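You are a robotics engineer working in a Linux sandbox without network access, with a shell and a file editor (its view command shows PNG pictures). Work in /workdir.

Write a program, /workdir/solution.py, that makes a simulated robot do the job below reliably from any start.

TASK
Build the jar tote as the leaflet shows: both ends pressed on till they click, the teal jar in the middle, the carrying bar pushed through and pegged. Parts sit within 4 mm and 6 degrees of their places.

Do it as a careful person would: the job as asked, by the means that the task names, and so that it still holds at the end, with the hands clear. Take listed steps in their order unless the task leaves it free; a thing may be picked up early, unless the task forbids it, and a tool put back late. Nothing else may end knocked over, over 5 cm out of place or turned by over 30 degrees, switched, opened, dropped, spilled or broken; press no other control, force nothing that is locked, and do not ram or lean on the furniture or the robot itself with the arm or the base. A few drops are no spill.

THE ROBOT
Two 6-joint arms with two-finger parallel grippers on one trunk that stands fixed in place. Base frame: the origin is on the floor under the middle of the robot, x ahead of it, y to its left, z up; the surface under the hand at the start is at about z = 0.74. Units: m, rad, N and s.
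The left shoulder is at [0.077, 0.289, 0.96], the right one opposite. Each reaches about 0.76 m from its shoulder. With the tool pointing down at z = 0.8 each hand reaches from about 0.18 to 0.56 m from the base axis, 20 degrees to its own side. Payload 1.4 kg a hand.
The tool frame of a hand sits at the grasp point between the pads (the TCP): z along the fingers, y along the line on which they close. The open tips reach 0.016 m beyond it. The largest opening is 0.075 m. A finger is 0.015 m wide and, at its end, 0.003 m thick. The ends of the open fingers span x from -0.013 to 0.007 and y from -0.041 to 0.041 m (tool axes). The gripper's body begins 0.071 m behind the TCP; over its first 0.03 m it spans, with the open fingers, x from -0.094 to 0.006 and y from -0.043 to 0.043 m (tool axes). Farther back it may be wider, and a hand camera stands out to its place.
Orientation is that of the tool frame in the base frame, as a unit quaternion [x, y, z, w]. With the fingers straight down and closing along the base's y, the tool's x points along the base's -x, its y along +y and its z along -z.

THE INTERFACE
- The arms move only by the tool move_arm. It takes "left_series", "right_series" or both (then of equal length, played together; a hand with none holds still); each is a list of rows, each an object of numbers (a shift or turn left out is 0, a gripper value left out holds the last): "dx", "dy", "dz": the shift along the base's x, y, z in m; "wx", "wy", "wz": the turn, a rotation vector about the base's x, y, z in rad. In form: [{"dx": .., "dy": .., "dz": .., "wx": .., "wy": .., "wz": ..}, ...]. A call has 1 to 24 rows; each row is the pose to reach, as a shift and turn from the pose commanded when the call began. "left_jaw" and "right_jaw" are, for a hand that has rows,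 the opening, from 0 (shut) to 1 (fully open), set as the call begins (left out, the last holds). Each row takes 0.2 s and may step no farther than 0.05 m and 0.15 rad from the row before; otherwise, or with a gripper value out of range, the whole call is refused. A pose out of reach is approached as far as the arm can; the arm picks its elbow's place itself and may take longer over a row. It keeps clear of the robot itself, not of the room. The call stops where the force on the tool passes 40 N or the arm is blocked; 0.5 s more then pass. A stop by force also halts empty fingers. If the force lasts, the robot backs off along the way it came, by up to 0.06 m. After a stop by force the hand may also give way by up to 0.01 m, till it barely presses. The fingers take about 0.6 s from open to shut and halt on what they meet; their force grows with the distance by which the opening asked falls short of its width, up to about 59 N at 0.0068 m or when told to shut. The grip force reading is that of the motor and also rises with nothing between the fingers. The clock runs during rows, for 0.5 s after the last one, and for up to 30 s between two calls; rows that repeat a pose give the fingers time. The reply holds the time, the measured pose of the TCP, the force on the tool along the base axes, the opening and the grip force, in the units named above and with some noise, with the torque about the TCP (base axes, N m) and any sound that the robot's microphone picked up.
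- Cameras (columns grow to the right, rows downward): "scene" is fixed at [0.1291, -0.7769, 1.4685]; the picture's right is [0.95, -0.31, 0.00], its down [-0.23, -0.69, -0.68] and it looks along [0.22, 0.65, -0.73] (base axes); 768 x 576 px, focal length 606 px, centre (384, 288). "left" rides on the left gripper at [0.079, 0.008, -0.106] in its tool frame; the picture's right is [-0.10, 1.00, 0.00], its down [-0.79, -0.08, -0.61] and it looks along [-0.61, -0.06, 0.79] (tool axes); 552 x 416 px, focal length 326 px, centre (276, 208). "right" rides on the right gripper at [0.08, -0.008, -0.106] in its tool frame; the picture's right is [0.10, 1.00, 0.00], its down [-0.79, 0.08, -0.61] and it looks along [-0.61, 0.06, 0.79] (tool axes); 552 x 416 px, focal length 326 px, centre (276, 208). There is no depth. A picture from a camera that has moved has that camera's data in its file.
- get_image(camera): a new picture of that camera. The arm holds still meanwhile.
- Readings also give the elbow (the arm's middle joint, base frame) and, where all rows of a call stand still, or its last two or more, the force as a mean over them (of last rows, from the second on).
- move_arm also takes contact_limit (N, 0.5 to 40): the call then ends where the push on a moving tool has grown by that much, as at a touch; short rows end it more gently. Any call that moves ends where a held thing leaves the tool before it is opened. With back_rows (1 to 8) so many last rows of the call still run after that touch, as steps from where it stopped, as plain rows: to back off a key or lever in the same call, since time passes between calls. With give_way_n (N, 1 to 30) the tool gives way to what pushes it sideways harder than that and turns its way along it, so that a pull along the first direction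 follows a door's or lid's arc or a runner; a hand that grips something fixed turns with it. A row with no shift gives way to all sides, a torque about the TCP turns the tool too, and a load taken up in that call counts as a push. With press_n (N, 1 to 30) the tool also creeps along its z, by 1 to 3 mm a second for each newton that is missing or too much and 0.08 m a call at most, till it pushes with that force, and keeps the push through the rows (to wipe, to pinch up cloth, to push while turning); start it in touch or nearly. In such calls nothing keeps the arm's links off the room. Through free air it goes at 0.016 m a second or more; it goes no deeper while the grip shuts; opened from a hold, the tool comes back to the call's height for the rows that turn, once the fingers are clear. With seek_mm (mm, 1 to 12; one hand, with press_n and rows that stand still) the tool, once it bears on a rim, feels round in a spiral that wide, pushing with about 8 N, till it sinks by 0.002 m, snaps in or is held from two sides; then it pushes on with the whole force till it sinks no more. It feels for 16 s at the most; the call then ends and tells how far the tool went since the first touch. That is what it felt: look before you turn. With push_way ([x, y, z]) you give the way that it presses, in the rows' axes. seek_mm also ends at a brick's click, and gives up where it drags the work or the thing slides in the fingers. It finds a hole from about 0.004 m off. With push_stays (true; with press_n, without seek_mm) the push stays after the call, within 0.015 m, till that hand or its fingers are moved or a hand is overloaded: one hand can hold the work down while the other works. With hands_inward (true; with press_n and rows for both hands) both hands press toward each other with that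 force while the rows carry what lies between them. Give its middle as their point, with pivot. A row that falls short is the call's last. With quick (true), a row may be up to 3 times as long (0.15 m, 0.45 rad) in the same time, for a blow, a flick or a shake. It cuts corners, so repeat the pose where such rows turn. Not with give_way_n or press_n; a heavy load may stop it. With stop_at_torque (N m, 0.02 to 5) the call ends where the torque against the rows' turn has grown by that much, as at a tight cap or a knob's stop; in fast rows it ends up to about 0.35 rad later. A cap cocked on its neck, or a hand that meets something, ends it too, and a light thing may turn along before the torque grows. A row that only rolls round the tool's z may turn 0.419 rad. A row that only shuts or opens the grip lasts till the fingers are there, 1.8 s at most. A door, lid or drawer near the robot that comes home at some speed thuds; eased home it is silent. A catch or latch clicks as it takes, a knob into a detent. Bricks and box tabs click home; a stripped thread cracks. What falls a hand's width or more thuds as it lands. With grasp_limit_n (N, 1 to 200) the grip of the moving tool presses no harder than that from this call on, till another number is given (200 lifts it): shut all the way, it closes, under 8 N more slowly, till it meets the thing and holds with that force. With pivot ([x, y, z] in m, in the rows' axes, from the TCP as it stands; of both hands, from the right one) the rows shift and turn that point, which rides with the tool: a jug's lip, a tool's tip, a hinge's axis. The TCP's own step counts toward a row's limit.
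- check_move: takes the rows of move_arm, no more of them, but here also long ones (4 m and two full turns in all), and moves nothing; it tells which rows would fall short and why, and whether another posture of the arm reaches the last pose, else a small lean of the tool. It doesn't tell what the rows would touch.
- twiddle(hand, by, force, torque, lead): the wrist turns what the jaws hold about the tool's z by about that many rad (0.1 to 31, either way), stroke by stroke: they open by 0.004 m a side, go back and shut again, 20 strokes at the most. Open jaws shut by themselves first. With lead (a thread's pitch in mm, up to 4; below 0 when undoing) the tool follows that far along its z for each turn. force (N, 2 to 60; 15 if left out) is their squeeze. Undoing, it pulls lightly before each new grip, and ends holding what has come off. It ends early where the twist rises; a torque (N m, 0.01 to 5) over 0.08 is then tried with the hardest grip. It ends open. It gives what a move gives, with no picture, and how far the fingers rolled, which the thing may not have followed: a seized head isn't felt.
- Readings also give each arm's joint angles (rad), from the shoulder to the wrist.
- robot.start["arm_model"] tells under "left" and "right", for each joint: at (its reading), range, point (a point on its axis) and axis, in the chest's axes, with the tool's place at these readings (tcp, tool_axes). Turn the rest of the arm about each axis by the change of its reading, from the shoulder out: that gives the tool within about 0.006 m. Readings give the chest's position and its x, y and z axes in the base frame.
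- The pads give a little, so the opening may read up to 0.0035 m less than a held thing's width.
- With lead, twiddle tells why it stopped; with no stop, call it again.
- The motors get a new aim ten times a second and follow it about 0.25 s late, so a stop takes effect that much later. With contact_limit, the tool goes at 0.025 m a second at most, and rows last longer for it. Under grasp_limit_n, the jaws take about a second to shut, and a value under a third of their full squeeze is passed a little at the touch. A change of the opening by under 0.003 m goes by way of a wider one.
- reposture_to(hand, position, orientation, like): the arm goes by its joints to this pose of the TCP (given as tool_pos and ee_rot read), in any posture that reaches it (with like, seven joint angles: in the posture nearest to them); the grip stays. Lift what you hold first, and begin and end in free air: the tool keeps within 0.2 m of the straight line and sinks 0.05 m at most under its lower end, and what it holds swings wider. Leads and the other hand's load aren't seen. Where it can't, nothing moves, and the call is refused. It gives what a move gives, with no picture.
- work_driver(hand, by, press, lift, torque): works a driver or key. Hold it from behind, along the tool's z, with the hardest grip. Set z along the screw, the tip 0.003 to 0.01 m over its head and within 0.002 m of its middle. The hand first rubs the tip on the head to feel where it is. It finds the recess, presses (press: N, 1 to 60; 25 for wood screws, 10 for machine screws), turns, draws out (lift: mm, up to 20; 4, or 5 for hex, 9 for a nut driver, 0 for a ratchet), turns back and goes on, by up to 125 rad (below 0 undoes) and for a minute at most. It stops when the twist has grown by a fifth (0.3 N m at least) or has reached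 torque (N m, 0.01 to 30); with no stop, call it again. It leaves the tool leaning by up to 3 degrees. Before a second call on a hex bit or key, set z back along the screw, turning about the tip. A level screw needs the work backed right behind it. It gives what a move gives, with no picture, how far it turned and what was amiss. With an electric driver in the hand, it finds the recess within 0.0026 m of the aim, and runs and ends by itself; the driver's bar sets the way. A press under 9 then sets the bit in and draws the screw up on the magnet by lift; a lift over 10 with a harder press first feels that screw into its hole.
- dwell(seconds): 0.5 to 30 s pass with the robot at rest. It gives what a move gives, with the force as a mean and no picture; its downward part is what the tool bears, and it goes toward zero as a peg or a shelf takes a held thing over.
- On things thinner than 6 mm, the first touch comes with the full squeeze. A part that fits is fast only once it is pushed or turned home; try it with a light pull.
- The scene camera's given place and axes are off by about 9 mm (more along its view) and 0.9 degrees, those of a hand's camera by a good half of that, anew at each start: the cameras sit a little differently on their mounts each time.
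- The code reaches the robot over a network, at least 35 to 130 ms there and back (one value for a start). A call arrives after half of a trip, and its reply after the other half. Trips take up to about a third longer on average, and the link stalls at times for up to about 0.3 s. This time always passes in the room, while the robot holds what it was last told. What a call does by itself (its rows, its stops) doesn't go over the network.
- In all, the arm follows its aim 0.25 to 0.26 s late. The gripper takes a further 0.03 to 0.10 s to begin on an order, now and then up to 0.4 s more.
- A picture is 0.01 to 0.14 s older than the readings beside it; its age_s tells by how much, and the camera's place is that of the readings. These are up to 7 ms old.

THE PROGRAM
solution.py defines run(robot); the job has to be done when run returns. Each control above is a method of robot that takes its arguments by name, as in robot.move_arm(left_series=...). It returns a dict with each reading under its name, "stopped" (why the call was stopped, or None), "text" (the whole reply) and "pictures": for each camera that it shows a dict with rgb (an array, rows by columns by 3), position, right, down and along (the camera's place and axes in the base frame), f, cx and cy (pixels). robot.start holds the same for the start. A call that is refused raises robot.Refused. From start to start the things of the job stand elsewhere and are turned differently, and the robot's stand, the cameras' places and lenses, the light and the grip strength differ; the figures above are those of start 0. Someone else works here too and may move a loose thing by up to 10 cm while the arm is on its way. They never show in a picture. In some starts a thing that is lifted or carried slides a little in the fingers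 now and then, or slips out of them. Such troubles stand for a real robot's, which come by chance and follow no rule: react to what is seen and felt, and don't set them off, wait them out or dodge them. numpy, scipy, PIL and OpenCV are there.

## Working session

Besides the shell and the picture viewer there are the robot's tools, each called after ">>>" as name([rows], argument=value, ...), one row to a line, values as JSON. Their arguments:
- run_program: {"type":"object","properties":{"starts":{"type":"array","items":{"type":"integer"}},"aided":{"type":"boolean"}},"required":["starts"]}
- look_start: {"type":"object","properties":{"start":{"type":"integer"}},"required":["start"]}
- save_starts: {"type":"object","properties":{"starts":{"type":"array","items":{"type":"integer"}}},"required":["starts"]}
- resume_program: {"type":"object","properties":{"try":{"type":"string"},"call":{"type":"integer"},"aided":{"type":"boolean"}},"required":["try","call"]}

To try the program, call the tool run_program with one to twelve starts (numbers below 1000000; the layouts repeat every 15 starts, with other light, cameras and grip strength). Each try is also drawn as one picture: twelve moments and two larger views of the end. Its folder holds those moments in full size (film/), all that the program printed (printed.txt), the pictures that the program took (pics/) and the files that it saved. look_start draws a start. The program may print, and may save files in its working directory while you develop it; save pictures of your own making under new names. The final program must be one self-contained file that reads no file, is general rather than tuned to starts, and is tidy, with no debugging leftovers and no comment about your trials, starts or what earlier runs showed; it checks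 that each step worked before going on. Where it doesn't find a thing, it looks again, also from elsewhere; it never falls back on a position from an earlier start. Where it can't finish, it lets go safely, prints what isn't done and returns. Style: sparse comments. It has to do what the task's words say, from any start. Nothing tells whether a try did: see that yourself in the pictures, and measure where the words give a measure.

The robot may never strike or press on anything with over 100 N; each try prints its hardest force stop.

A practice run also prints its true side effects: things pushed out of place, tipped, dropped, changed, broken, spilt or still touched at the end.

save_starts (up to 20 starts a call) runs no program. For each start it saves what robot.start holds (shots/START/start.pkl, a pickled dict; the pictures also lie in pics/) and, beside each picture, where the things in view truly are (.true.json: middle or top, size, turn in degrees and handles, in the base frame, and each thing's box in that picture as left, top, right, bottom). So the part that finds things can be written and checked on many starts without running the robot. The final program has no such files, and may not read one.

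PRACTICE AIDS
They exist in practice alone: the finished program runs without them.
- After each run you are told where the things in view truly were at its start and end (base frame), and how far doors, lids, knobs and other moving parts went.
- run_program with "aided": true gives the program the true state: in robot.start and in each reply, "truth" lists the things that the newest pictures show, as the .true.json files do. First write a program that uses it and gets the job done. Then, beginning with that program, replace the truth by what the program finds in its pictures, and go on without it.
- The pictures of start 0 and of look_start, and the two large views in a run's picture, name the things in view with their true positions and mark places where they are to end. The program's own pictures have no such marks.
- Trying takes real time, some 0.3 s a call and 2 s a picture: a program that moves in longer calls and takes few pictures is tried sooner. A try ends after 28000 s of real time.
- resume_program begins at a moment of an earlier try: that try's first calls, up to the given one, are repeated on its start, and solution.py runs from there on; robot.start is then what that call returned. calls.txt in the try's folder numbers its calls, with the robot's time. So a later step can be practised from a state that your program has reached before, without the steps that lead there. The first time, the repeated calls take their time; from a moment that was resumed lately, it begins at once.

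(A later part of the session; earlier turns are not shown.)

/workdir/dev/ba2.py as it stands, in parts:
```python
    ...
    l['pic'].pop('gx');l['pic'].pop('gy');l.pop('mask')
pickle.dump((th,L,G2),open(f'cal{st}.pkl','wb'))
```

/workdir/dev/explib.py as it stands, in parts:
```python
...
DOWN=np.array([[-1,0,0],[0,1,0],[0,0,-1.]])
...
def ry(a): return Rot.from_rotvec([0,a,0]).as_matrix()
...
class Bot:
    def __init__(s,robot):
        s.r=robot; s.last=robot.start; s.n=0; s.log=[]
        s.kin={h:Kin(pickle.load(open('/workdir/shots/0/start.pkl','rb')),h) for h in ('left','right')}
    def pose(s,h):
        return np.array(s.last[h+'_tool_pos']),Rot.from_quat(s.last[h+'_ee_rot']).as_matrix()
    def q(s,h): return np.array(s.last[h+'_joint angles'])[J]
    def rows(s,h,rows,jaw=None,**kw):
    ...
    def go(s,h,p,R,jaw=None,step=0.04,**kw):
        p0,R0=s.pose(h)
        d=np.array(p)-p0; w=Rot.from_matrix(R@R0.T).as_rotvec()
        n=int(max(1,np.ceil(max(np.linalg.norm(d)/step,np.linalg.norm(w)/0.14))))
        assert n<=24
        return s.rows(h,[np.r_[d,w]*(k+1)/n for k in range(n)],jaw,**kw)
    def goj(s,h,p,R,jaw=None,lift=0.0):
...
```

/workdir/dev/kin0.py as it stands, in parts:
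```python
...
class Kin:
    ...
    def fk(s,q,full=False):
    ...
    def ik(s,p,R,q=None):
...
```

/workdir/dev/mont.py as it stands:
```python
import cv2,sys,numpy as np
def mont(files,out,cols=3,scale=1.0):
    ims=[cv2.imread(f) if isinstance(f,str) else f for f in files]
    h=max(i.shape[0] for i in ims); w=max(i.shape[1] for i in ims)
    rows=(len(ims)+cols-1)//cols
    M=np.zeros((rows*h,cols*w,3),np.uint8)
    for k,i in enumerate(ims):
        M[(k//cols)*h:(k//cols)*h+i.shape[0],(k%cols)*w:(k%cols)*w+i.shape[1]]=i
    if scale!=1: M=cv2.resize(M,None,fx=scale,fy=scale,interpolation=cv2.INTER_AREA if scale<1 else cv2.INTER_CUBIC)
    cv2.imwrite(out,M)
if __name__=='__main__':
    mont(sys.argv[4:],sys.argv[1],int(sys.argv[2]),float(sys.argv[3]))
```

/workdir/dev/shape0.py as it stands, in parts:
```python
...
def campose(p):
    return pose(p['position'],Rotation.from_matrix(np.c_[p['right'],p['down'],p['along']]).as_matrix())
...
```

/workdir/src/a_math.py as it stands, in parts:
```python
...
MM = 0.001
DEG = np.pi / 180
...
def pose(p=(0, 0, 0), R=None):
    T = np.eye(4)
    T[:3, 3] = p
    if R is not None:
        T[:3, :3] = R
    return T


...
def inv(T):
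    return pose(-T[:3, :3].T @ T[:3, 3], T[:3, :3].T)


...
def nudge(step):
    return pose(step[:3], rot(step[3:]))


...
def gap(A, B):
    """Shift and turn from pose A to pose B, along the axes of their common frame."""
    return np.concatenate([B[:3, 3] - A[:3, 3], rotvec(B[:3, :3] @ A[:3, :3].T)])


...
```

```bash
cd /workdir/dev; export OMP_NUM_THREADS=1 OPENBLAS_NUM_THREADS=1; cat > cal.py <<'E'
from shape0 import *
from kin0 import Kin,J
import pickle
from scipy.optimize import least_squares
np.set_printoptions(precision=2,suppress=True,linewidth=200)
U=np.repeat([MM,DEG],3)
d0=pickle.load(open('/workdir/shots/0/start.pkl','rb'))
def grav(k,q):
    p,R,Jm,P,Ax=k.fk(q,True)
    # rough masses: upper arm, forearm, wrist, gripper
    ms=[(1,1.2,(P[1]+P[2])/2),(2,1.0,(P[2]+P[3])/2),(3,.45,P[4]),(4,.4,P[5]),(5,.6,p+R@np.array([-.044,0,-.09]))]
    return np.array([sum(m*np.cross(c-P[j],[0,0,-9.81])@Ax[j] for i,m,c in ms if i>=j) for j in range(6)])
for st in (0,13):
    th,L,G2=pickle.load(open(f'cal{st}.pkl','rb'))
    for h in ('right','left'):
        k=Kin(d0,h); D=[l for l in L if l['cam']==h and l['tag']!='jaw']
        Ms=[]
        for l in D:
            s=l['state']; T=pose(s[h+'_tool_pos'],Rotation.from_quat(s[h+'_ee_rot']).as_matrix()); Ms.append(inv(T)@campose(l['pic']))
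        M=pose(np.mean([m[:3,3] for m in Ms],0),Rotation.from_matrix([m[:3,:3] for m in Ms]).mean().as_matrix())
        print(st,h,'mount',M[:3,3]*1000,np.std([gap(M,m)/U for m in Ms],0))
        for l in D:
            T=campose(l['pic'])@inv(M); q0=np.array(l['state'][h+'_joint angles'])[J]
            l['q'],e=k.ik(T[:3,3],T[:3,:3],q0); l['g']=grav(k,l['q']); l['dq']=l['q']-q0
        print(' ik-reading',np.mean([l['dq'] for l in D],0)*1000,np.std([l['dq'] for l in D],0)*1000)
        R_=[l for l in D if l['tag']=='rand']; S_=[l for l in D if l['tag']=='step']
        def model(x,l):
            p,R=k.fk(l['q']+x[:6]*DEG+x[6:12]*DEG*l['g']); return nudge(x[18:24]*U)@pose(p,R)@M@nudge(x[12:18]*U)
        for name,sg in (('off',[3]*6+[1e-6]*6+[4]*3+[.5]*3+[1e-3]*6),('off+sag',[3]*6+[1]*6+[4]*3+[.5]*3+[1e-3]*6),('+base',[3]*6+[1]*6+[4]*3+[.5]*3+[2]*3+[.5]*3)):
            sg=np.array(sg)
            def res(x): return np.r_[np.concatenate([np.linalg.solve(np.linalg.cholesky(l['cov']+np.diag((U*[.5,.5,.5,.15,.15,.15])**2)),gap(model(x,l),l['C'])) for l in R_+S_[:1]]),x/sg]
            r=least_squares(res,np.zeros(24),loss='soft_l1'); x=r.x
            E=np.array([gap(model(x,l),l['C'])/U for l in R_])
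            print(' ',name,'cost %.0f'%r.cost,x[:6],x[6:12],x[12:18],x[18:],'\n     rms',np.sqrt((E**2).mean(0)))
        E=np.array([gap(model(x,l)@inv(M),l['C']@inv(M))/U for l in S_]); print('   steps tcp sd',E.std(0),'mean',E.mean(0))
        E=np.array([gap(model(x,l)@inv(M),l['C']@inv(M))/U for l in R_]); print('   rand tcp sd',E.std(0),' meas sd',np.median([np.sqrt(np.diag(l['cov']))/U for l in R_],0))
E
python3 cal.py
```

```text
0 right mount [  78.42   -7.78 -107.59] [0.32 0.52 0.24 0.05 0.04 0.05]
 ik-reading [-0.19  0.96 -1.55  0.64  0.19 -0.61] [1.39 1.66 2.07 1.2  0.62 1.21]
  off cost 75 [ 0.76 -0.49  1.75 -2.45  0.87 -2.38] [ 0.  0. -0. -0. -0. -0.] [ 2.06  3.45 -4.88 -0.47 -0.05 -0.19] [-0. -0.  0. -0. -0. -0.] 
     rms [1.07 0.79 0.68 0.19 0.21 0.21]
  off+sag cost 67 [ 0.76 -1.07  1.67 -2.37  0.88 -2.39] [ 0.    0.06  0.02  0.02 -0.09 -0.  ] [ 2.1   3.05 -4.48 -0.47 -0.04 -0.19] [-0.  0. -0. -0. -0. -0.] 
     rms [0.99 0.88 0.45 0.22 0.17 0.21]
  +base cost 41 [-0.53 -0.66  1.55 -1.96  0.4  -2.98] [ 0.    0.05 -0.08  0.22 -0.02  0.  ] [ 1.66  2.39 -3.61 -0.46  0.07 -0.08] [ 1.6  -0.26 -2.27 -0.15 -0.51  0.55] 
     rms [0.71 0.64 0.48 0.09 0.08 0.17]
   steps tcp sd [0.57 0.59 0.22 0.02 0.03 0.07] mean [ 0.79 -0.62 -0.01  0.03  0.07 -0.03]
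   rand tcp sd [0.7  0.63 0.38 0.09 0.07 0.16]  meas sd [0.33 0.31 0.29 0.05 0.07 0.04]
0 left mount [  79.66    7.44 -106.06] [0.26 0.2  0.16 0.05 0.05 0.05]
 ik-reading [ 0.33  0.55 -0.94  0.24  0.32  0.51] [0.58 0.99 1.46 0.93 0.75 0.69]
  off cost 152 [-0.96  0.92 -0.28  1.37  0.43  0.16] [ 0. -0.  0.  0. -0. -0.] [-3.13  2.99  1.05  0.25 -0.63 -0.22] [ 0. -0.  0.  0.  0. -0.] 
     rms [1.21 2.05 1.75 0.12 0.19 0.31]
  off+sag cost 133 [-0.92  1.25 -1.06  1.17  0.45  0.22] [ 0.   -0.04  0.12  0.6  -0.34 -0.  ] [-3.07  2.48  1.33  0.28 -0.65 -0.23] [ 0. -0.  0.  0.  0. -0.] 
     rms [1.09 1.79 1.65 0.23 0.12 0.32]
  +base cost 57 [-1.61 -0.03  0.69  0.71 -0.37  0.91] [-0.    0.05  0.12  0.45  0.72  0.  ] [-3.73  1.58  0.72  0.13 -0.5  -0.2 ] [19.2   5.21 -1.21  0.27 -1.02 -1.29] 
     rms [0.71 0.68 0.44 0.07 0.08 0.17]
   steps tcp sd [0.66 0.86 0.34 0.09 0.12 0.06] mean [ 0.28  0.26 -0.16 -0.08  0.15 -0.15]
   rand tcp sd [0.76 0.81 0.39 0.07 0.08 0.17]  meas sd [0.27 0.28 0.26 0.04 0.07 0.04]
13 right mount [  79.73   -7.33 -107.3 ] [0.35 0.3  0.19 0.06 0.06 0.05]
 ik-reading [ 0.13 -0.43  0.34  0.09 -0.53 -0.03] [0.71 0.9  1.54 0.83 0.53 0.75]
  off cost 172 [ 0.49 -1.47  3.38 -4.67  0.05  1.23] [-0.  0. -0. -0.  0.  0.] [-1.05  4.8  -3.88  0.12  0.34  0.38] [-0. -0.  0.  0. -0. -0.] 
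     rms [2.34 1.81 1.77 0.2  0.32 0.18]
  off+sag cost 137 [ 0.42 -3.41  4.01 -4.29 -0.03  1.17] [-0.    0.17 -0.14  0.29  0.58 -0.  ] [-0.77  2.4  -1.53  0.04  0.36  0.36] [-0. -0. -0.  0. -0. -0.] 
     rms [1.83 2.17 0.82 0.32 0.29 0.2 ]
  +base cost 50 [-0.54 -0.56  0.37 -3.36 -0.48  0.43] [-0.    0.06  0.11  0.16  0.37 -0.  ] [-1.5   2.41  0.08  0.21  0.49  0.47] [ 0.3  -0.46 -1.62 -0.07 -0.66  0.05] 
     rms [0.72 0.93 0.65 0.12 0.14 0.15]
   steps tcp sd [0.45 0.69 0.16 0.02 0.02 0.07] mean [ 0.51  0.05  0.37 -0.02  0.03 -0.02]
   rand tcp sd [0.61 0.81 0.58 0.12 0.13 0.14]  meas sd [0.29 0.31 0.3  0.05 0.07 0.04]
13 left mount [  79.6     7.96 -106.08] [0.22 0.17 0.14 0.07 0.07 0.05]
 ik-reading [-0.03  1.36 -2.56  1.91 -0.63  0.09] [0.63 1.77 2.71 2.11 0.77 0.61]
  off cost 238 [ 1.78 -1.11  2.32 -4.4   1.09  1.15] [-0.  0. -0. -0.  0. -0.] [-3.67 -5.44  6.17 -0.37  0.17  0.22] [-0.  0. -0. -0. -0.  0.] 
     rms [1.67 2.72 2.36 0.35 0.56 0.27]
  off+sag cost 195 [ 1.88 -3.34  5.85 -4.07  1.24  1.19] [-0.    0.18 -0.71  0.67  2.08 -0.  ] [-3.38 -8.56  9.1  -0.59  0.22  0.25] [-0. -0. -0.  0. -0.  0.] 
     rms [1.36 2.54 1.37 0.53 0.41 0.3 ]
  +base cost 56 [ 0.3  -0.49  1.26 -4.4   0.25 -0.29] [ 0.    0.09 -0.14  0.48  1.08  0.  ] [-2.36 -6.22 10.13 -0.08 -0.06  0.05] [-0.86 -0.37  0.19  0.14 -0.84  0.26] 
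     rms [0.67 0.6  1.07 0.11 0.17 0.18]
   steps tcp sd [1.57 0.97 0.26 0.15 0.35 0.08] mean [ 2.07  1.03  0.22 -0.53  0.55 -0.09]
   rand tcp sd [0.71 0.72 0.78 0.11 0.17 0.17]  meas sd [0.28 0.3  0.29 0.05 0.07 0.04]
```

```bash
cd /workdir/dev; export OMP_NUM_THREADS=1 OPENBLAS_NUM_THREADS=1; cat >> cal.py <<'E'
        if (st,h) in ((0,'left'),(13,'right')):
            np.set_printoptions(precision=1,suppress=True,linewidth=200,formatter={'float':lambda v:'%5.1f'%v})
            p0,R0=k.fk(S_[0]['q']); cmd=p0.copy(); steps=[np.zeros(3)]+[np.eye(3)[ax]*d*.001 for ax in range(3) for d in (1,1,2,2,-1,-1,-2,-2,-2,-2,2,2)]
            for l,s in zip(S_,steps):
                cmd=cmd+s; qc,_=k.ik(cmd,R0,S_[0]['q'])
                e=gap(model(x,l)@inv(M),l['C']@inv(M)); Jm=k.fk(l['q'],True)[2]
                print('cmd',(qc-S_[0]['q'])*1000,'read',(l['q']-S_[0]['q'])*1000,'err',np.linalg.solve(Jm,e)*1000,e[:3]*1000)
            np.set_printoptions(precision=2,suppress=True,linewidth=200,formatter={})
E
python3 cal.py | grep ^cmd
```

```text
cmd [  0.0   0.0   0.0   0.0   0.0   0.0] read [  0.0   0.0   0.0   0.0   0.0   0.0] err [  1.7   1.6  -2.6  -0.1  -0.8  -2.6] [ -0.2  -0.9  -0.1]
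cmd [ -1.4   4.0  -7.2   3.1  -0.2  -1.4] read [ -0.5   4.8  -9.6   5.6  -0.0   0.2] err [  1.8   0.5  -0.9  -0.8  -0.3  -2.4] [ -0.3  -0.8  -0.0]
cmd [ -2.8   8.1 -14.6   6.3  -0.4  -2.7] read [ -3.1   8.9 -14.5   5.7   0.2  -0.6] err [  1.8   0.1   0.0  -1.2  -0.6  -1.8] [ -0.4  -0.8  -0.1]
cmd [ -5.5  16.3 -29.5  12.8  -0.9  -5.5] read [ -5.2  23.6 -42.0  18.7   0.2  -0.6] err [  1.4   1.2  -2.3   0.8  -1.1  -1.9] [ -0.4  -0.7   0.0]
cmd [ -8.3  24.6 -44.7  19.4  -1.3  -8.2] read [ -6.5  32.9 -55.9  22.7  -0.1  -0.5] err [  2.0   1.9  -4.5   2.4  -0.6  -1.9] [ -0.4  -1.0   0.3]
cmd [ -6.9  20.4 -37.0  16.1  -1.1  -6.8] read [ -6.7  33.0 -56.7  23.0  -0.1  -0.6] err [  2.0   1.7  -3.6   1.9  -0.8  -1.9] [ -0.5  -0.9   0.1]
cmd [ -5.5  16.3 -29.5  12.8  -0.9  -5.5] read [ -6.2  33.4 -57.6  23.6  -0.1  -0.1] err [  1.4   1.4  -2.7   1.5  -1.0  -2.6] [ -0.4  -0.6   0.0]
cmd [ -2.8   8.1 -14.6   6.3  -0.4  -2.7] read [ -5.6  32.7 -39.8  21.3  -0.0  -0.3] err [  0.7   1.9  -2.1   1.0  -1.5  -2.6] [ -0.3  -0.4  -0.3]
cmd [  0.0   0.0   0.0   0.0   0.0   0.0] read [ -4.3  33.0 -26.0  16.6  -0.3  -0.0] err [ -2.2   2.6  -2.9   2.6  -5.0  -5.1] [  0.1   0.5  -0.4]
cmd [  2.8  -7.9  14.3  -6.2   0.4   2.8] read [ -2.5  29.6 -14.7  12.9  -0.1   2.3] err [ -4.9  -0.7   3.0  -1.4  -7.7  -7.7] [  0.5   1.3  -0.4]
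cmd [  5.6 -15.7  28.3 -12.2   0.9   5.5] read [ -1.2  20.6   1.1   5.4  -0.1   4.9] err [ -6.3   0.4  -0.1   1.1  -8.1  -7.4] [  1.0   1.6  -0.1]
cmd [  2.8  -7.9  14.3  -6.2   0.4   2.8] read [ -2.4  20.3   1.7   5.2  -0.2   4.4] err [ -4.6  -0.9   2.5  -1.4  -7.1  -6.7] [  0.6   1.2  -0.2]
cmd [  0.0   0.0   0.0   0.0   0.0   0.0] read [ -5.0  20.4  -1.8   6.2  -0.1   3.9] err [  0.4   1.5  -0.1  -0.9  -1.5  -2.3] [ -0.2  -0.3  -0.6]
cmd [ -1.5  -3.7   6.7  -3.1  -0.2  -1.5] read [ -5.6  20.1  -1.8   6.2  -0.1   3.8] err [  1.3   0.8   1.5  -2.4  -0.8  -1.7] [ -0.4  -0.6  -0.7]
cmd [ -3.0  -7.4  13.4  -6.2  -0.5  -3.0] read [ -5.5  20.1  -2.3   6.4  -0.1   3.9] err [  1.1   1.3   0.7  -1.6  -1.0  -2.0] [ -0.4  -0.5  -0.7]
cmd [ -6.1 -14.7  26.6 -12.3  -1.0  -6.0] read [ -6.7  20.8   0.1   2.5  -0.2   3.1] err [  2.4  -0.3   3.9  -3.3  -0.5  -1.2] [ -1.0  -0.7  -0.8]
cmd [ -9.2 -21.9  39.5 -18.2  -1.4  -9.1] read [ -8.2  16.1  10.3   0.3  -0.1   0.6] err [  2.1  -0.0   3.0  -3.2  -0.1  -1.5] [ -0.7  -0.7  -0.7]
cmd [ -7.6 -18.4  33.1 -15.3  -1.2  -7.6] read [ -8.2  16.1  10.3   0.3  -0.1   0.7] err [  2.0  -0.0   2.9  -3.2  -0.2  -1.7] [ -0.6  -0.6  -0.7]
cmd [ -6.1 -14.7  26.6 -12.3  -1.0  -6.0] read [ -7.9  16.1  10.3   0.3  -0.1   0.8] err [  1.5  -0.0   2.7  -2.9  -0.5  -2.1] [ -0.5  -0.5  -0.7]
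cmd [ -3.0  -7.4  13.4  -6.2  -0.5  -3.0] read [ -7.2  15.4   8.8   0.4  -0.5   0.3] err [  0.3   2.3  -1.9   0.6  -1.3  -2.3] [ -0.1  -0.2  -0.5]
cmd [  0.0   0.0   0.0   0.0   0.0   0.0] read [ -5.1  15.9  -2.7   3.4  -0.3   1.4] err [ -4.4   2.7  -4.2   3.0  -6.4  -6.1] [  0.9   0.9  -0.1]
cmd [  3.0   7.6 -13.7   6.3   0.5   3.0] read [ -4.9  16.2 -10.4   3.6  -0.3   1.3] err [ -3.2   3.4  -6.2   4.0  -3.3  -4.2] [  0.9   0.7   0.0]
cmd [  6.0  15.3 -27.7  12.8   0.9   6.0] read [ -3.3  16.9 -23.1   9.3  -0.3   3.4] err [ -7.4  -0.5  -0.8   0.8  -8.8  -7.9] [  1.6   1.8   0.5]
cmd [  3.0   7.6 -13.7   6.3   0.5   3.0] read [ -3.9  17.0 -23.7   9.6  -0.4   3.3] err [ -6.8   0.1  -1.4   1.5  -8.7  -7.6] [  1.3   1.6   0.4]
cmd [  0.0   0.0   0.0   0.0   0.0   0.0] read [ -4.7  18.2 -20.5  10.2  -0.3   2.9] err [ -4.5  -0.4   0.3   0.7  -5.9  -5.5] [  0.7   1.2   0.1]
cmd [ -0.0  -0.4  -3.2   3.6  -0.0  -0.0] read [ -5.4  17.9 -19.7  10.3  -0.3   2.7] err [ -2.8   3.6  -6.6   4.9  -3.8  -3.8] [  0.7   0.5   0.0]
cmd [ -0.0  -0.7  -6.7   7.4  -0.0  -0.0] read [ -5.8  16.4 -18.1  12.8  -0.4   2.9] err [ -2.0   4.4  -7.6   4.7  -2.8  -3.4] [  0.7   0.2  -0.1]
cmd [ -0.0  -1.3 -13.5  14.8  -0.0  -0.0] read [ -5.4  16.6 -19.5  15.3  -0.3   3.0] err [ -2.3   4.1  -7.2   4.6  -3.0  -3.6] [  0.7   0.4  -0.0]
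cmd [ -0.0  -1.9 -20.4  22.3  -0.0  -0.0] read [ -5.7  16.9 -38.3  30.5  -0.4   2.3] err [ -2.3   3.9  -6.4   4.5  -2.9  -3.0] [  0.6   0.4  -0.1]
cmd [ -0.0  -1.6 -16.9  18.5  -0.0  -0.0] read [ -5.2  16.9 -38.5  30.3  -0.4   2.5] err [ -3.7   4.2  -7.0   5.3  -4.9  -4.5] [  0.8   0.8  -0.1]
cmd [ -0.0  -1.3 -13.5  14.8  -0.0  -0.0] read [ -5.2  17.2 -38.4  29.3  -0.4   2.5] err [ -3.5   3.1  -4.9   3.9  -4.4  -4.2] [  0.7   0.8  -0.2]
cmd [ -0.0  -0.7  -6.7   7.4  -0.0  -0.0] read [ -5.2  16.8 -34.2  26.2  -0.6   2.9] err [ -3.2   4.5  -8.0   5.9  -3.8  -4.1] [  0.8   0.7  -0.0]
cmd [  0.0   0.0   0.0   0.0   0.0   0.0] read [ -4.7  16.2 -22.1  14.4  -0.6   3.2] err [ -4.8   3.2  -5.8   4.1  -6.3  -6.0] [  1.1   1.0   0.1]
cmd [  0.0   0.8   6.5  -7.3   0.0   0.0] read [ -4.2  18.1 -19.5   9.2  -0.4   3.6] err [ -5.6  -0.9   0.9   0.0  -7.3  -7.1] [  0.9   1.4   0.2]
cmd [  0.0   1.6  13.0 -14.6   0.0   0.0] read [ -4.5  18.4 -16.1   5.5  -0.5   3.3] err [ -4.5   0.5  -1.4   1.6  -5.7  -5.7] [  0.8   1.1   0.2]
cmd [  0.0   0.8   6.5  -7.3   0.0   0.0] read [ -4.7  18.2 -15.6   5.3  -0.6   3.1] err [ -3.5   3.2  -6.0   4.6  -4.0  -4.3] [  0.8   0.8   0.1]
cmd [  0.0   0.0   0.0   0.0   0.0   0.0] read [ -4.5  17.7 -15.2   5.4  -0.6   3.2] err [ -4.0   3.3  -6.0   4.4  -4.9  -5.0] [  0.9   0.9   0.0]
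cmd [  0.0   0.0   0.0   0.0   0.0   0.0] read [  0.0   0.0   0.0   0.0   0.0   0.0] err [ -0.9   3.6  -7.6   5.3   0.6   0.7] [  0.7  -0.1   0.3]
cmd [ -1.2   3.8  -6.7   2.8  -0.2  -1.2] read [ -2.0   1.8  -2.5   1.2  -0.6  -3.7] err [  1.2   2.0  -5.3   4.0   0.4   0.3] [  0.0   0.6   0.5]
cmd [ -2.3   7.7 -13.5   5.7  -0.3  -2.3] read [ -2.7   2.0  -2.8   1.1  -0.9  -5.7] err [  1.9   1.6  -4.9   4.0   0.2  -0.0] [ -0.2   0.8   0.5]
cmd [ -4.7  15.4 -27.1  11.4  -0.7  -4.6] read [ -3.8   2.5 -19.6   4.4  -1.8  -9.2] err [  2.3   2.3  -5.9   4.0   0.8   0.7] [ -0.1   1.0   0.5]
cmd [ -7.0  23.3 -41.0  17.3  -1.0  -6.9] read [ -8.8   4.0 -32.0   9.8  -2.4 -13.7] err [  2.7   1.5  -4.8   3.3   0.4   1.2] [ -0.3   1.2   0.6]
cmd [ -5.8  19.4 -34.0  14.3  -0.8  -5.8] read [ -8.9   3.8 -31.2   9.1  -2.4 -14.0] err [  2.6   2.0  -6.1   4.2   0.4   1.1] [ -0.2   1.3   0.6]
cmd [ -4.7  15.4 -27.1  11.4  -0.7  -4.6] read [ -8.8   3.3 -30.4   8.7  -2.5 -14.0] err [  2.4   2.3  -6.3   4.1   0.4   1.0] [ -0.1   1.2   0.6]
cmd [ -2.3   7.7 -13.5   5.7  -0.3  -2.3] read [ -7.8   1.4 -22.7   6.9  -2.5 -13.5] err [  1.4   4.0  -9.4   6.1   0.5   0.5] [  0.3   0.9   0.6]
cmd [  0.0   0.0   0.0   0.0   0.0   0.0] read [ -6.5   1.9 -13.8   6.8  -2.4 -13.3] err [ -0.0   2.8  -7.0   5.3   0.4  -0.1] [  0.4   0.2   0.5]
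cmd [  2.4  -7.6  13.3  -5.5   0.3   2.3] read [ -5.1   0.8  -1.2   2.8  -2.6 -13.4] err [ -1.6   2.9  -6.1   4.5   0.3  -0.5] [  0.7  -0.5   0.3]
cmd [  4.7 -15.1  26.3 -11.0   0.7   4.7] read [ -4.3 -12.4  26.4 -12.1  -2.1 -13.0] err [ -2.4   3.5  -6.2   3.9  -0.2  -1.1] [  1.0  -0.6   0.0]
cmd [  2.4  -7.6  13.3  -5.5   0.3   2.3] read [ -5.1 -12.0  25.9 -11.7  -2.1 -13.2] err [ -1.6   3.0  -5.4   3.3  -0.2  -0.8] [  0.8  -0.3   0.1]
cmd [  0.0   0.0   0.0   0.0   0.0   0.0] read [ -5.8 -11.1  24.5 -11.8  -2.4 -13.6] err [ -0.9   2.3  -4.9   3.6  -0.1  -0.4] [  0.5  -0.2   0.2]
cmd [  1.8   2.5  -4.4   2.0   0.2   1.8] read [ -5.8 -11.3  19.8 -11.4  -2.6 -13.4] err [ -0.8   2.5  -5.1   3.5   0.1  -0.5] [  0.5  -0.1   0.2]
cmd [  3.6   5.1  -9.0   4.1   0.5   3.6] read [ -4.2 -10.7   9.1  -9.2  -2.6 -13.3] err [ -2.4   2.5  -5.8   3.8   0.0  -0.4] [  1.0  -0.7   0.3]
cmd [  7.1  10.3 -18.1   8.2   1.0   7.1] read [ -2.2 -10.3   1.7  -5.8  -2.0 -11.9] err [ -3.3   2.9  -6.5   4.2  -0.4  -1.1] [  1.3  -1.0   0.4]
cmd [ 10.7  15.6 -27.4  12.4   1.5  10.6] read [  2.3  -8.3 -18.9   1.6  -2.2  -8.7] err [ -3.1   2.4  -6.2   4.5  -0.2  -0.5] [  1.1  -0.9   0.5]
cmd [  8.9  12.9 -22.7  10.3   1.2   8.8] read [  1.7  -8.6 -18.5   1.3  -2.3  -8.7] err [ -2.5   2.8  -6.7   4.7  -0.3  -0.5] [  1.0  -0.7   0.5]
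cmd [  7.1  10.3 -18.1   8.2   1.0   7.1] read [  0.9  -8.9 -17.5   0.8  -2.3  -8.9] err [ -1.7   2.9  -7.1   4.8  -0.3  -0.4] [  0.8  -0.3   0.5]
cmd [  3.6   5.1  -9.0   4.1   0.5   3.6] read [ -1.8  -9.3 -16.5   0.3  -2.3  -9.6] err [  1.0   3.2  -7.7   5.0  -0.4   0.3] [  0.2   0.8   0.5]
cmd [  0.0   0.0   0.0   0.0   0.0   0.0] read [ -3.2  -9.1  -6.0  -1.5  -2.2 -10.0] err [  2.0   2.4  -6.6   4.8  -0.5   0.3] [ -0.2   1.1   0.6]
cmd [ -3.6  -5.1   8.9  -4.0  -0.5  -3.6] read [ -6.4  -9.7  -1.2  -3.2  -2.7 -12.0] err [  2.1   2.6  -6.4   4.5   0.1   0.1] [ -0.1   1.0   0.5]
cmd [ -7.2 -10.1  17.6  -7.9  -1.0  -7.2] read [-11.3 -10.6  19.1 -11.3  -2.6 -16.8] err [  2.5   2.6  -5.3   3.4  -0.1   0.4] [ -0.2   1.2   0.2]
cmd [ -3.6  -5.1   8.9  -4.0  -0.5  -3.6] read [-10.0 -10.0  17.7 -10.3  -2.6 -16.4] err [  1.0   2.0  -4.2   2.6  -0.1   0.0] [  0.0   0.6   0.2]
cmd [  0.0   0.0   0.0   0.0   0.0   0.0] read [ -8.1 -10.4  13.2 -11.0  -2.7 -16.1] err [ -0.7   2.6  -6.2   4.0   0.0  -0.2] [  0.6   0.0   0.4]
cmd [ -0.0  -0.8  -2.6   3.4  -0.0  -0.0] read [ -6.8  -9.5   7.6  -8.5  -2.4 -15.5] err [ -2.0   1.6  -3.6   2.3  -0.3  -0.7] [  0.7  -0.6   0.2]
cmd [ -0.0  -1.5  -5.4   6.9  -0.0  -0.0] read [ -6.2  -9.6   7.3  -8.2  -2.4 -15.4] err [ -2.6   1.7  -3.7   2.4  -0.4  -0.8] [  0.9  -0.8   0.2]
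cmd [ -0.0  -3.0 -10.9  13.8  -0.0  -0.0] read [ -7.1 -10.3   8.5  -5.9  -2.5 -15.6] err [ -1.6   2.6  -5.5   3.7  -0.3  -0.6] [  0.7  -0.4   0.2]
cmd [ -0.0  -4.4 -16.4  20.8  -0.0  -0.0] read [ -7.2  -9.8   2.9   1.3  -2.7 -15.6] err [ -1.6   1.9  -3.6   2.5   0.0  -0.7] [  0.6  -0.5   0.1]
cmd [ -0.0  -3.7 -13.6  17.3  -0.0  -0.0] read [ -7.2  -9.6  -2.2   1.5  -2.4 -15.4] err [ -1.4   2.4  -5.4   3.5  -0.3  -0.7] [  0.7  -0.3   0.3]
cmd [ -0.0  -3.0 -10.9  13.8  -0.0  -0.0] read [ -7.1 -10.3  -1.5   1.1  -2.4 -15.4] err [ -1.6   3.2  -6.6   4.2  -0.4  -0.7] [  0.8  -0.3   0.2]
cmd [ -0.0  -1.5  -5.4   6.9  -0.0  -0.0] read [ -7.1 -10.2  -1.3   0.8  -2.5 -15.4] err [ -1.6   2.9  -6.5   4.3  -0.4  -0.6] [  0.8  -0.3   0.3]
cmd [  0.0   0.0   0.0   0.0   0.0   0.0] read [ -6.8 -10.1  -0.5  -1.4  -2.5 -15.3] err [ -1.7   2.7  -6.6   4.4  -0.2  -0.7] [  0.8  -0.4   0.5]
cmd [  0.0   1.6   5.2  -6.8   0.0   0.0] read [ -7.3  -9.7  -0.6  -4.4  -2.6 -15.5] err [ -1.2   2.4  -5.5   3.4  -0.2  -0.4] [  0.7  -0.2   0.3]
cmd [  0.0   3.2  10.5 -13.7   0.0   0.0] read [ -6.8 -10.8   5.1 -11.8  -2.8 -15.1] err [ -1.6   3.3  -7.6   4.8   0.0  -0.6] [  1.0  -0.3   0.5]
cmd [  0.0   1.6   5.2  -6.8   0.0   0.0] read [ -6.5 -10.5   4.5 -11.5  -2.8 -15.2] err [ -1.9   3.2  -7.2   4.6  -0.1  -0.5] [  1.0  -0.4   0.4]
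cmd [  0.0   0.0   0.0   0.0   0.0   0.0] read [ -7.1  -9.3   0.6  -7.2  -2.8 -15.3] err [ -1.3   1.9  -4.8   3.3  -0.1  -0.7] [  0.6  -0.3   0.4]
```

```bash
cd /workdir; cat > solution.py <<'E'
import sys; sys.path.insert(0,'/workdir/dev')
from explib import *
def run(robot):
    b=Bot(robot); out=[]
    K=b.kin
    b.go('left',[0.3,0.3,.96],DOWN); b.go('right',[0.3,-0.3,.96],DOWN)
    for P in ((.33,.2,.9,0),(.43,.12,.88,.3)):
        for h,sg in (('left',1),('right',-1)):
            b.goj(h,[P[0],sg*P[1],P[2]+(.08 if h=='left' else 0)],ry(-P[3])@DOWN)
        q={h:K[h].ik(*b.pose(h),b.q(h))[0] for h in K}
        seq=[.003]*14+[-.003]*22+[.003]*16+[-.012]*5+[.012]*5+[0]*3+[-.03,.03,-.03,.03,-.06,.06]
        for d in seq:
            a={}
            for h in K:
                p0,R0=K[h].fk(q[h]); q[h]=q[h]+d*np.array([.5,1,-1,1,1,1])*(1 if h=='right' else -1); p1,R1=K[h].fk(q[h])
                v=np.r_[p1-p0,Rot.from_matrix(R1@R0.T).as_rotvec()]
                a[h+'_series']=[dict(zip(('dx','dy','dz','wx','wy','wz'),map(float,v*f))) for f in ((1,) if abs(d)<.02 else (.5,1))]
            b.last=r=robot.move_arm(**a)
            pics={h:{k:v for k,v in robot.get_image(camera=h)['pictures'][h].items() if k!='rgb'} for h in K} if P[3]==0 else None
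            out.append((dict(q),{k:v for k,v in r.items() if k!='pictures'},pics))
    pickle.dump(out,open('log.pkl','wb'))
E
```

```text
(no output)
```

>>> run_program(starts=[0,7,12,28])

```text
start 0: the program ran to its end; ended at 129 s after 290 calls; force stops 0; side effects: none; picture: runs/006_start0/film.png
truly, at the start (base frame, m): tote floor middle [0.384, -0.024, 0.751], turned -91.0 degrees; turned peg middle [0.24, -0.507, 0.766], turned 113.0 degrees; turned peg middle [0.31, -0.492, 0.766], turned 152.0 degrees; side slat middle [0.481, -0.038, 0.754], turned -93.0 degrees; side slat middle [0.293, 0.004, 0.754], turned -90.0 degrees; side slat middle [0.237, 0.205, 0.754], turned -94.0 degrees; side slat middle [0.396, 0.268, 0.754], turned 96.0 degrees; painted jar middle [0.447, -0.324, 0.77], turned -41.0 degrees; painted jar middle [0.257, -0.313, 0.77], turned 3.0 degrees; painted jar middle [0.33, -0.315, 0.77], turned -101.0 degrees; carrying bar middle [0.402, -0.235, 0.748], turned -5.0 degrees; tote end middle [0.519, 0.258, 0.833], turned -99.0 degrees; tote end middle [0.508, 0.189, 0.833], turned -99.0 degrees; slotted stand middle [0.513, 0.224, 0.758], turned -99.0 degrees; peg block middle [0.295, -0.405, 0.754], turned -90.0 degrees; leaflet middle [0.713, 0.013, 0.873], turned -87.0 degrees
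truly, at the end (base frame, m): tote floor middle [0.384, -0.024, 0.751], turned -91.0 degrees; turned peg middle [0.24, -0.507, 0.766], turned 113.0 degrees; turned peg middle [0.31, -0.492, 0.766], turned 152.0 degrees; side slat middle [0.481, -0.038, 0.754], turned -93.0 degrees; side slat middle [0.293, 0.004, 0.754], turned -90.0 degrees; side slat middle [0.237, 0.205, 0.754], turned -94.0 degrees; side slat middle [0.396, 0.268, 0.754], turned 96.0 degrees; painted jar middle [0.447, -0.324, 0.77], turned -41.0 degrees; painted jar middle [0.257, -0.313, 0.77], turned 3.0 degrees; painted jar middle [0.33, -0.315, 0.77], turned -101.0 degrees; carrying bar middle [0.402, -0.235, 0.748], turned -5.0 degrees; tote end middle [0.519, 0.258, 0.833], turned -99.0 degrees; tote end middle [0.508, 0.189, 0.833], turned -99.0 degrees; slotted stand middle [0.513, 0.224, 0.758], turned -99.0 degrees; leaflet middle [0.713, 0.013, 0.873], turned -87.0 degrees; peg block middle [0.295, -0.405, 0.754], turned -90.0 degrees

start 7: the program ran to its end; ended at 149 s after 290 calls; force stops 0; side effects: none; picture: runs/006_start7/film.png
truly, at the start (base frame, m): tote floor middle [0.368, 0.015, 0.751], turned -88.0 degrees; turned peg middle [0.39, -0.306, 0.766], turned 72.0 degrees; turned peg middle [0.213, -0.256, 0.766], turned 147.0 degrees; side slat middle [0.591, -0.016, 0.754], turned -82.0 degrees; side slat middle [0.527, 0.064, 0.754], turned -83.0 degrees; side slat middle [0.246, 0.156, 0.754], turned -94.0 degrees; side slat middle [0.305, 0.392, 0.754], turned 98.0 degrees; painted jar middle [0.535, -0.219, 0.77], turned 97.0 degrees; painted jar middle [0.28, -0.214, 0.77], turned -10.0 degrees; painted jar middle [0.444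, -0.239, 0.77], turned -130.0 degrees; carrying bar middle [0.398, -0.147, 0.748], turned 0.0 degrees; tote end middle [0.427, 0.333, 0.833], turned -79.0 degrees; tote end middle [0.441, 0.264, 0.833], turned -79.0 degrees; slotted stand middle [0.434, 0.299, 0.758], turned -79.0 degrees; peg block middle [0.295, -0.305, 0.754], turned -90.0 degrees
truly, at the end (base frame, m): tote floor middle [0.368, 0.015, 0.751], turned -88.0 degrees; turned peg middle [0.39, -0.306, 0.766], turned 72.0 degrees; turned peg middle [0.213, -0.256, 0.766], turned 147.0 degrees; side slat middle [0.591, -0.016, 0.754], turned -82.0 degrees; side slat middle [0.527, 0.064, 0.754], turned -83.0 degrees; side slat middle [0.246, 0.156, 0.754], turned -94.0 degrees; side slat middle [0.305, 0.392, 0.754], turned 98.0 degrees; painted jar middle [0.535, -0.219, 0.77], turned 97.0 degrees; painted jar middle [0.28, -0.214, 0.77], turned -10.0 degrees; painted jar middle [0.444, -0.239, 0.77], turned -130.0 degrees; carrying bar middle [0.398, -0.147, 0.748], turned 0.0 degrees; tote end middle [0.427, 0.333, 0.833], turned -79.0 degrees; tote end middle [0.441, 0.264, 0.833], turned -79.0 degrees; peg block middle [0.295, -0.305, 0.754], turned -90.0 degrees; slotted stand middle [0.434, 0.299, 0.758], turned -79.0 degrees; leaflet middle [0.729, 0.033, 0.873], turned -90.0 degrees

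start 12: the program ran to its end; ended at 136 s after 290 calls; force stops 0; side effects: none; picture: runs/006_start12/film.png
truly, at the start (base frame, m): tote floor middle [0.319, 0.024, 0.751], turned -113.0 degrees; turned peg middle [0.283, -0.411, 0.766], turned 26.0 degrees; turned peg middle [0.278, -0.313, 0.766], turned -93.0 degrees; side slat middle [0.476, 0.023, 0.754], turned -79.0 degrees; side slat middle [0.586, 0.013, 0.754], turned -89.0 degrees; side slat middle [0.27, 0.322, 0.754], turned 87.0 degrees; side slat middle [0.456, 0.37, 0.754], turned -180.0 degrees; painted jar middle [0.49, -0.283, 0.77], turned -35.0 degrees; painted jar middle [0.283, -0.261, 0.77], turned -168.0 degrees; painted jar middle [0.374, -0.267, 0.77], turned -22.0 degrees; carrying bar middle [0.376, -0.147, 0.748], turned -2.0 degrees; tote end middle [0.411, 0.289, 0.833], turned -88.0 degrees; tote end middle [0.414, 0.219, 0.833], turned -88.0 degrees; slotted stand middle [0.413, 0.254, 0.758], turned -88.0 degrees; peg block middle [0.295, -0.355, 0.754], turned -90.0 degrees; leaflet middle [0.711, -0.024, 0.873], turned -89.0 degrees
truly, at the end (base frame, m): tote floor middle [0.319, 0.024, 0.751], turned -113.0 degrees; turned peg middle [0.283, -0.411, 0.766], turned 26.0 degrees; turned peg middle [0.278, -0.313, 0.766], turned -93.0 degrees; side slat middle [0.476, 0.023, 0.754], turned -79.0 degrees; side slat middle [0.586, 0.013, 0.754], turned -89.0 degrees; side slat middle [0.27, 0.322, 0.754], turned 87.0 degrees; side slat middle [0.456, 0.37, 0.754], turned -180.0 degrees; painted jar middle [0.49, -0.283, 0.77], turned -35.0 degrees; painted jar middle [0.283, -0.261, 0.77], turned -168.0 degrees; painted jar middle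 [0.374, -0.267, 0.77], turned -22.0 degrees; carrying bar middle [0.376, -0.147, 0.748], turned -2.0 degrees; tote end middle [0.411, 0.289, 0.833], turned -88.0 degrees; tote end middle [0.414, 0.219, 0.833], turned -88.0 degrees; slotted stand middle [0.413, 0.254, 0.758], turned -88.0 degrees; leaflet middle [0.711, -0.024, 0.873], turned -89.0 degrees; peg block middle [0.295, -0.355, 0.754], turned -90.0 degrees

start 28: the program ran to its end; ended at 138 s after 290 calls; force stops 0; side effects: none; picture: runs/006_start28/film.png
truly, at the start (base frame, m): tote floor middle [0.414, -0.052, 0.751], turned -96.0 degrees; turned peg middle [0.318, -0.104, 0.766], turned 61.0 degrees; turned peg middle [0.269, -0.244, 0.766], turned -54.0 degrees; side slat middle [0.512, -0.026, 0.754], turned 93.0 degrees; side slat middle [0.594, 0.042, 0.754], turned -80.0 degrees; side slat middle [0.311, 0.169, 0.754], turned 93.0 degrees; side slat middle [0.367, 0.233, 0.754], turned -85.0 degrees; painted jar middle [0.524, -0.309, 0.77], turned 27.0 degrees; painted jar middle [0.32, -0.307, 0.77], turned 12.0 degrees; painted jar middle [0.417, -0.315, 0.77], turned 2.0 degrees; carrying bar middle [0.461, -0.239, 0.748], turned -4.0 degrees; tote end middle [0.48, 0.252, 0.833], turned -96.0 degrees; tote end middle [0.473, 0.182, 0.833], turned -96.0 degrees; slotted stand middle [0.477, 0.217, 0.758], turned -96.0 degrees; peg block middle [0.345, -0.405, 0.754], turned -90.0 degrees
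truly, at the end (base frame, m): tote floor middle [0.414, -0.052, 0.751], turned -96.0 degrees; turned peg middle [0.318, -0.104, 0.766], turned 61.0 degrees; turned peg middle [0.269, -0.244, 0.766], turned -54.0 degrees; side slat middle [0.512, -0.026, 0.754], turned 93.0 degrees; side slat middle [0.594, 0.042, 0.754], turned -80.0 degrees; side slat middle [0.311, 0.169, 0.754], turned 93.0 degrees; side slat middle [0.367, 0.233, 0.754], turned -85.0 degrees; painted jar middle [0.524, -0.309, 0.77], turned 27.0 degrees; painted jar middle [0.32, -0.307, 0.77], turned 12.0 degrees; painted jar middle [0.417, -0.315, 0.77], turned 2.0 degrees; carrying bar middle [0.461, -0.239, 0.748], turned -4.0 degrees; tote end middle [0.48, 0.252, 0.833], turned -96.0 degrees; tote end middle [0.473, 0.182, 0.833], turned -96.0 degrees; slotted stand middle [0.477, 0.217, 0.758], turned -96.0 degrees; peg block middle [0.345, -0.405, 0.754], turned -90.0 degrees; leaflet middle [0.771, -0.031, 0.873], turned -88.0 degrees
```

```bash
cd /workdir; ls runs; python3 -c "import matplotlib" 
```

```text
002_start1
003_start0
004_start0
005_start0
005_start13
006_start0
006_start12
006_start28
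006_start7Traceback (most recent call last):
  File "<string>", line 1, in <module>
    import matplotlib
ModuleNotFoundError: No module named 'matplotlib'
```

```bash
cd /workdir/dev; export OMP_NUM_THREADS=1 OPENBLAS_NUM_THREADS=1; cat > plot.py <<'E'
import cv2,numpy as np
COL=[(200,0,0),(0,0,220),(0,150,0),(200,0,200),(0,160,200),(120,120,0),(0,0,0),(120,120,120)]
def plot(series,title='',w=320,h=240,line=True,lim=None):
    im=np.full((h,w,3),255,np.uint8); A=np.concatenate([np.c_[x,y] for x,y in series]); lo,hi=A.min(0),A.max(0)+1e-9
    if lim is not None: lo,hi=np.array(lim[0],float),np.array(lim[1],float)
    f=lambda P:np.c_[30+(P[:,0]-lo[0])/(hi[0]-lo[0])*(w-40),h-20-(P[:,1]-lo[1])/(hi[1]-lo[1])*(h-40)].astype(np.int32)
    z=f(np.zeros((1,2)))[0]; cv2.line(im,(0,z[1]),(w,z[1]),(200,200,200)); cv2.line(im,(z[0],0),(z[0],h),(200,200,200))
    for k,(x,y) in enumerate(series):
        P=f(np.c_[x,y])
        if line: cv2.polylines(im,[P],False,COL[k%8],1,cv2.LINE_AA)
        for p in P: cv2.circle(im,tuple(map(int,p)),1 if line else 0,COL[k%8],-1)
    for t,p in (('%.3g'%hi[1],(0,22)),('%.3g'%lo[1],(0,h-20)),('%.3g'%lo[0],(30,h-4)),('%.3g'%hi[0],(w-40,h-4)),(title,(60,12))): cv2.putText(im,t,p,0,.4,(0,0,0))
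    return im
E
cat > fr.py <<'E'
from shape0 import *
from kin0 import Kin,J
import pickle
from plot import plot
from mont import mont
np.set_printoptions(precision=2,suppress=True,linewidth=200)
U=np.repeat([MM,DEG],3)
d0=pickle.load(open('/workdir/shots/0/start.pkl','rb')); ims=[]
for st in (0,7,12):
    O=pickle.load(open(f'/workdir/runs/006_start{st}/log.pkl','rb')); n=len(O)//2
    for h in ('right','left'):
        k=Kin(d0,h); Ts=[pose(r[h+'_tool_pos'],Rotation.from_quat(r[h+'_ee_rot']).as_matrix()) for q,r,_ in O]
        Ms=[inv(T)@campose(o[2][h]) for T,o in zip(Ts[:n],O)]
        M=pose(np.mean([m[:3,3] for m in Ms],0),Rotation.from_matrix([m[:3,:3] for m in Ms]).mean().as_matrix())
        print(st,h,M[:3,3]*1000,np.std([gap(M,m)/U for m in Ms],0))
        Q=np.array([k.ik(T[:3,3],T[:3,:3],o[0][h])[0] for T,o in zip(Ts,O)]); C=np.array([o[0][h] for o in O]); Qr=np.array([o[1][h+'_joint angles'] for o in O])[:,J]
        print('   ik-read',(Q-Qr).mean(0)*1000,(Q-Qr).std(0)*1000,'fk-pos',np.mean([k.fk(q)[0]-T[:3,3] for q,T in zip(Qr,Ts)],0)*1000,np.std([k.fk(q)[0]-T[:3,3] for q,T in zip(Qr,Ts)],0)*1000)
        for j in range(6):
            ims.append(plot([(np.arange(n),(C-Q)[:n,j]*1000),(np.arange(n),(C-Q)[n:,j]*1000)],f'{st} {h} J{j} cmd-read',320,230))
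mont(ims,'m1.png',6)
E
python3 fr.py
```

```text
0 right [  78.51   -7.46 -107.8 ] [0.15 0.17 0.15 0.04 0.04 0.04]
   ik-read [-0.2   0.15  0.1  -0.09  0.28 -0.13] [0.78 1.03 1.28 1.2  0.95 1.  ] fk-pos [-0.02  0.12  0.09] [0.27 0.28 0.3 ]
0 left [  79.77    7.48 -106.03] [0.15 0.18 0.19 0.05 0.04 0.04]
   ik-read [ 0.37  0.22 -0.48  0.27 -0.16  0.34] [0.79 1.02 1.29 1.19 1.   0.96] fk-pos [ 0.01  0.17 -0.04] [0.23 0.24 0.27]
7 right [  80.1    -7.18 -107.59] [0.21 0.19 0.17 0.05 0.05 0.05]
   ik-read [-0.22  0.12 -0.11 -0.15 -0.1  -0.38] [0.81 1.06 1.54 1.45 1.04 1.15] fk-pos [-0.08  0.05  0.03] [0.25 0.26 0.27]
7 left [  79.18    7.69 -106.03] [0.18 0.23 0.18 0.05 0.05 0.05]
   ik-read [ 0.2   0.29 -0.34 -0.09  0.01  0.35] [0.75 1.06 1.39 1.23 1.08 1.07] fk-pos [-0.07  0.11  0.02] [0.23 0.24 0.25]
12 right [  79.19   -7.1  -107.53] [0.18 0.23 0.2  0.05 0.05 0.06]
   ik-read [-0.07  0.09  0.03 -0.16  0.19 -0.29] [0.78 0.94 1.19 1.23 0.94 1.07] fk-pos [-0.04  0.06  0.04] [0.25 0.24 0.23]
12 left [  79.49    7.42 -106.08] [0.16 0.23 0.17 0.05 0.04 0.05]
   ik-read [ 0.26  0.23 -0.46 -0.04 -0.1   0.39] [0.75 1.14 1.57 1.23 1.03 0.97] fk-pos [-0.07  0.16 -0.04] [0.23 0.26 0.22]
```

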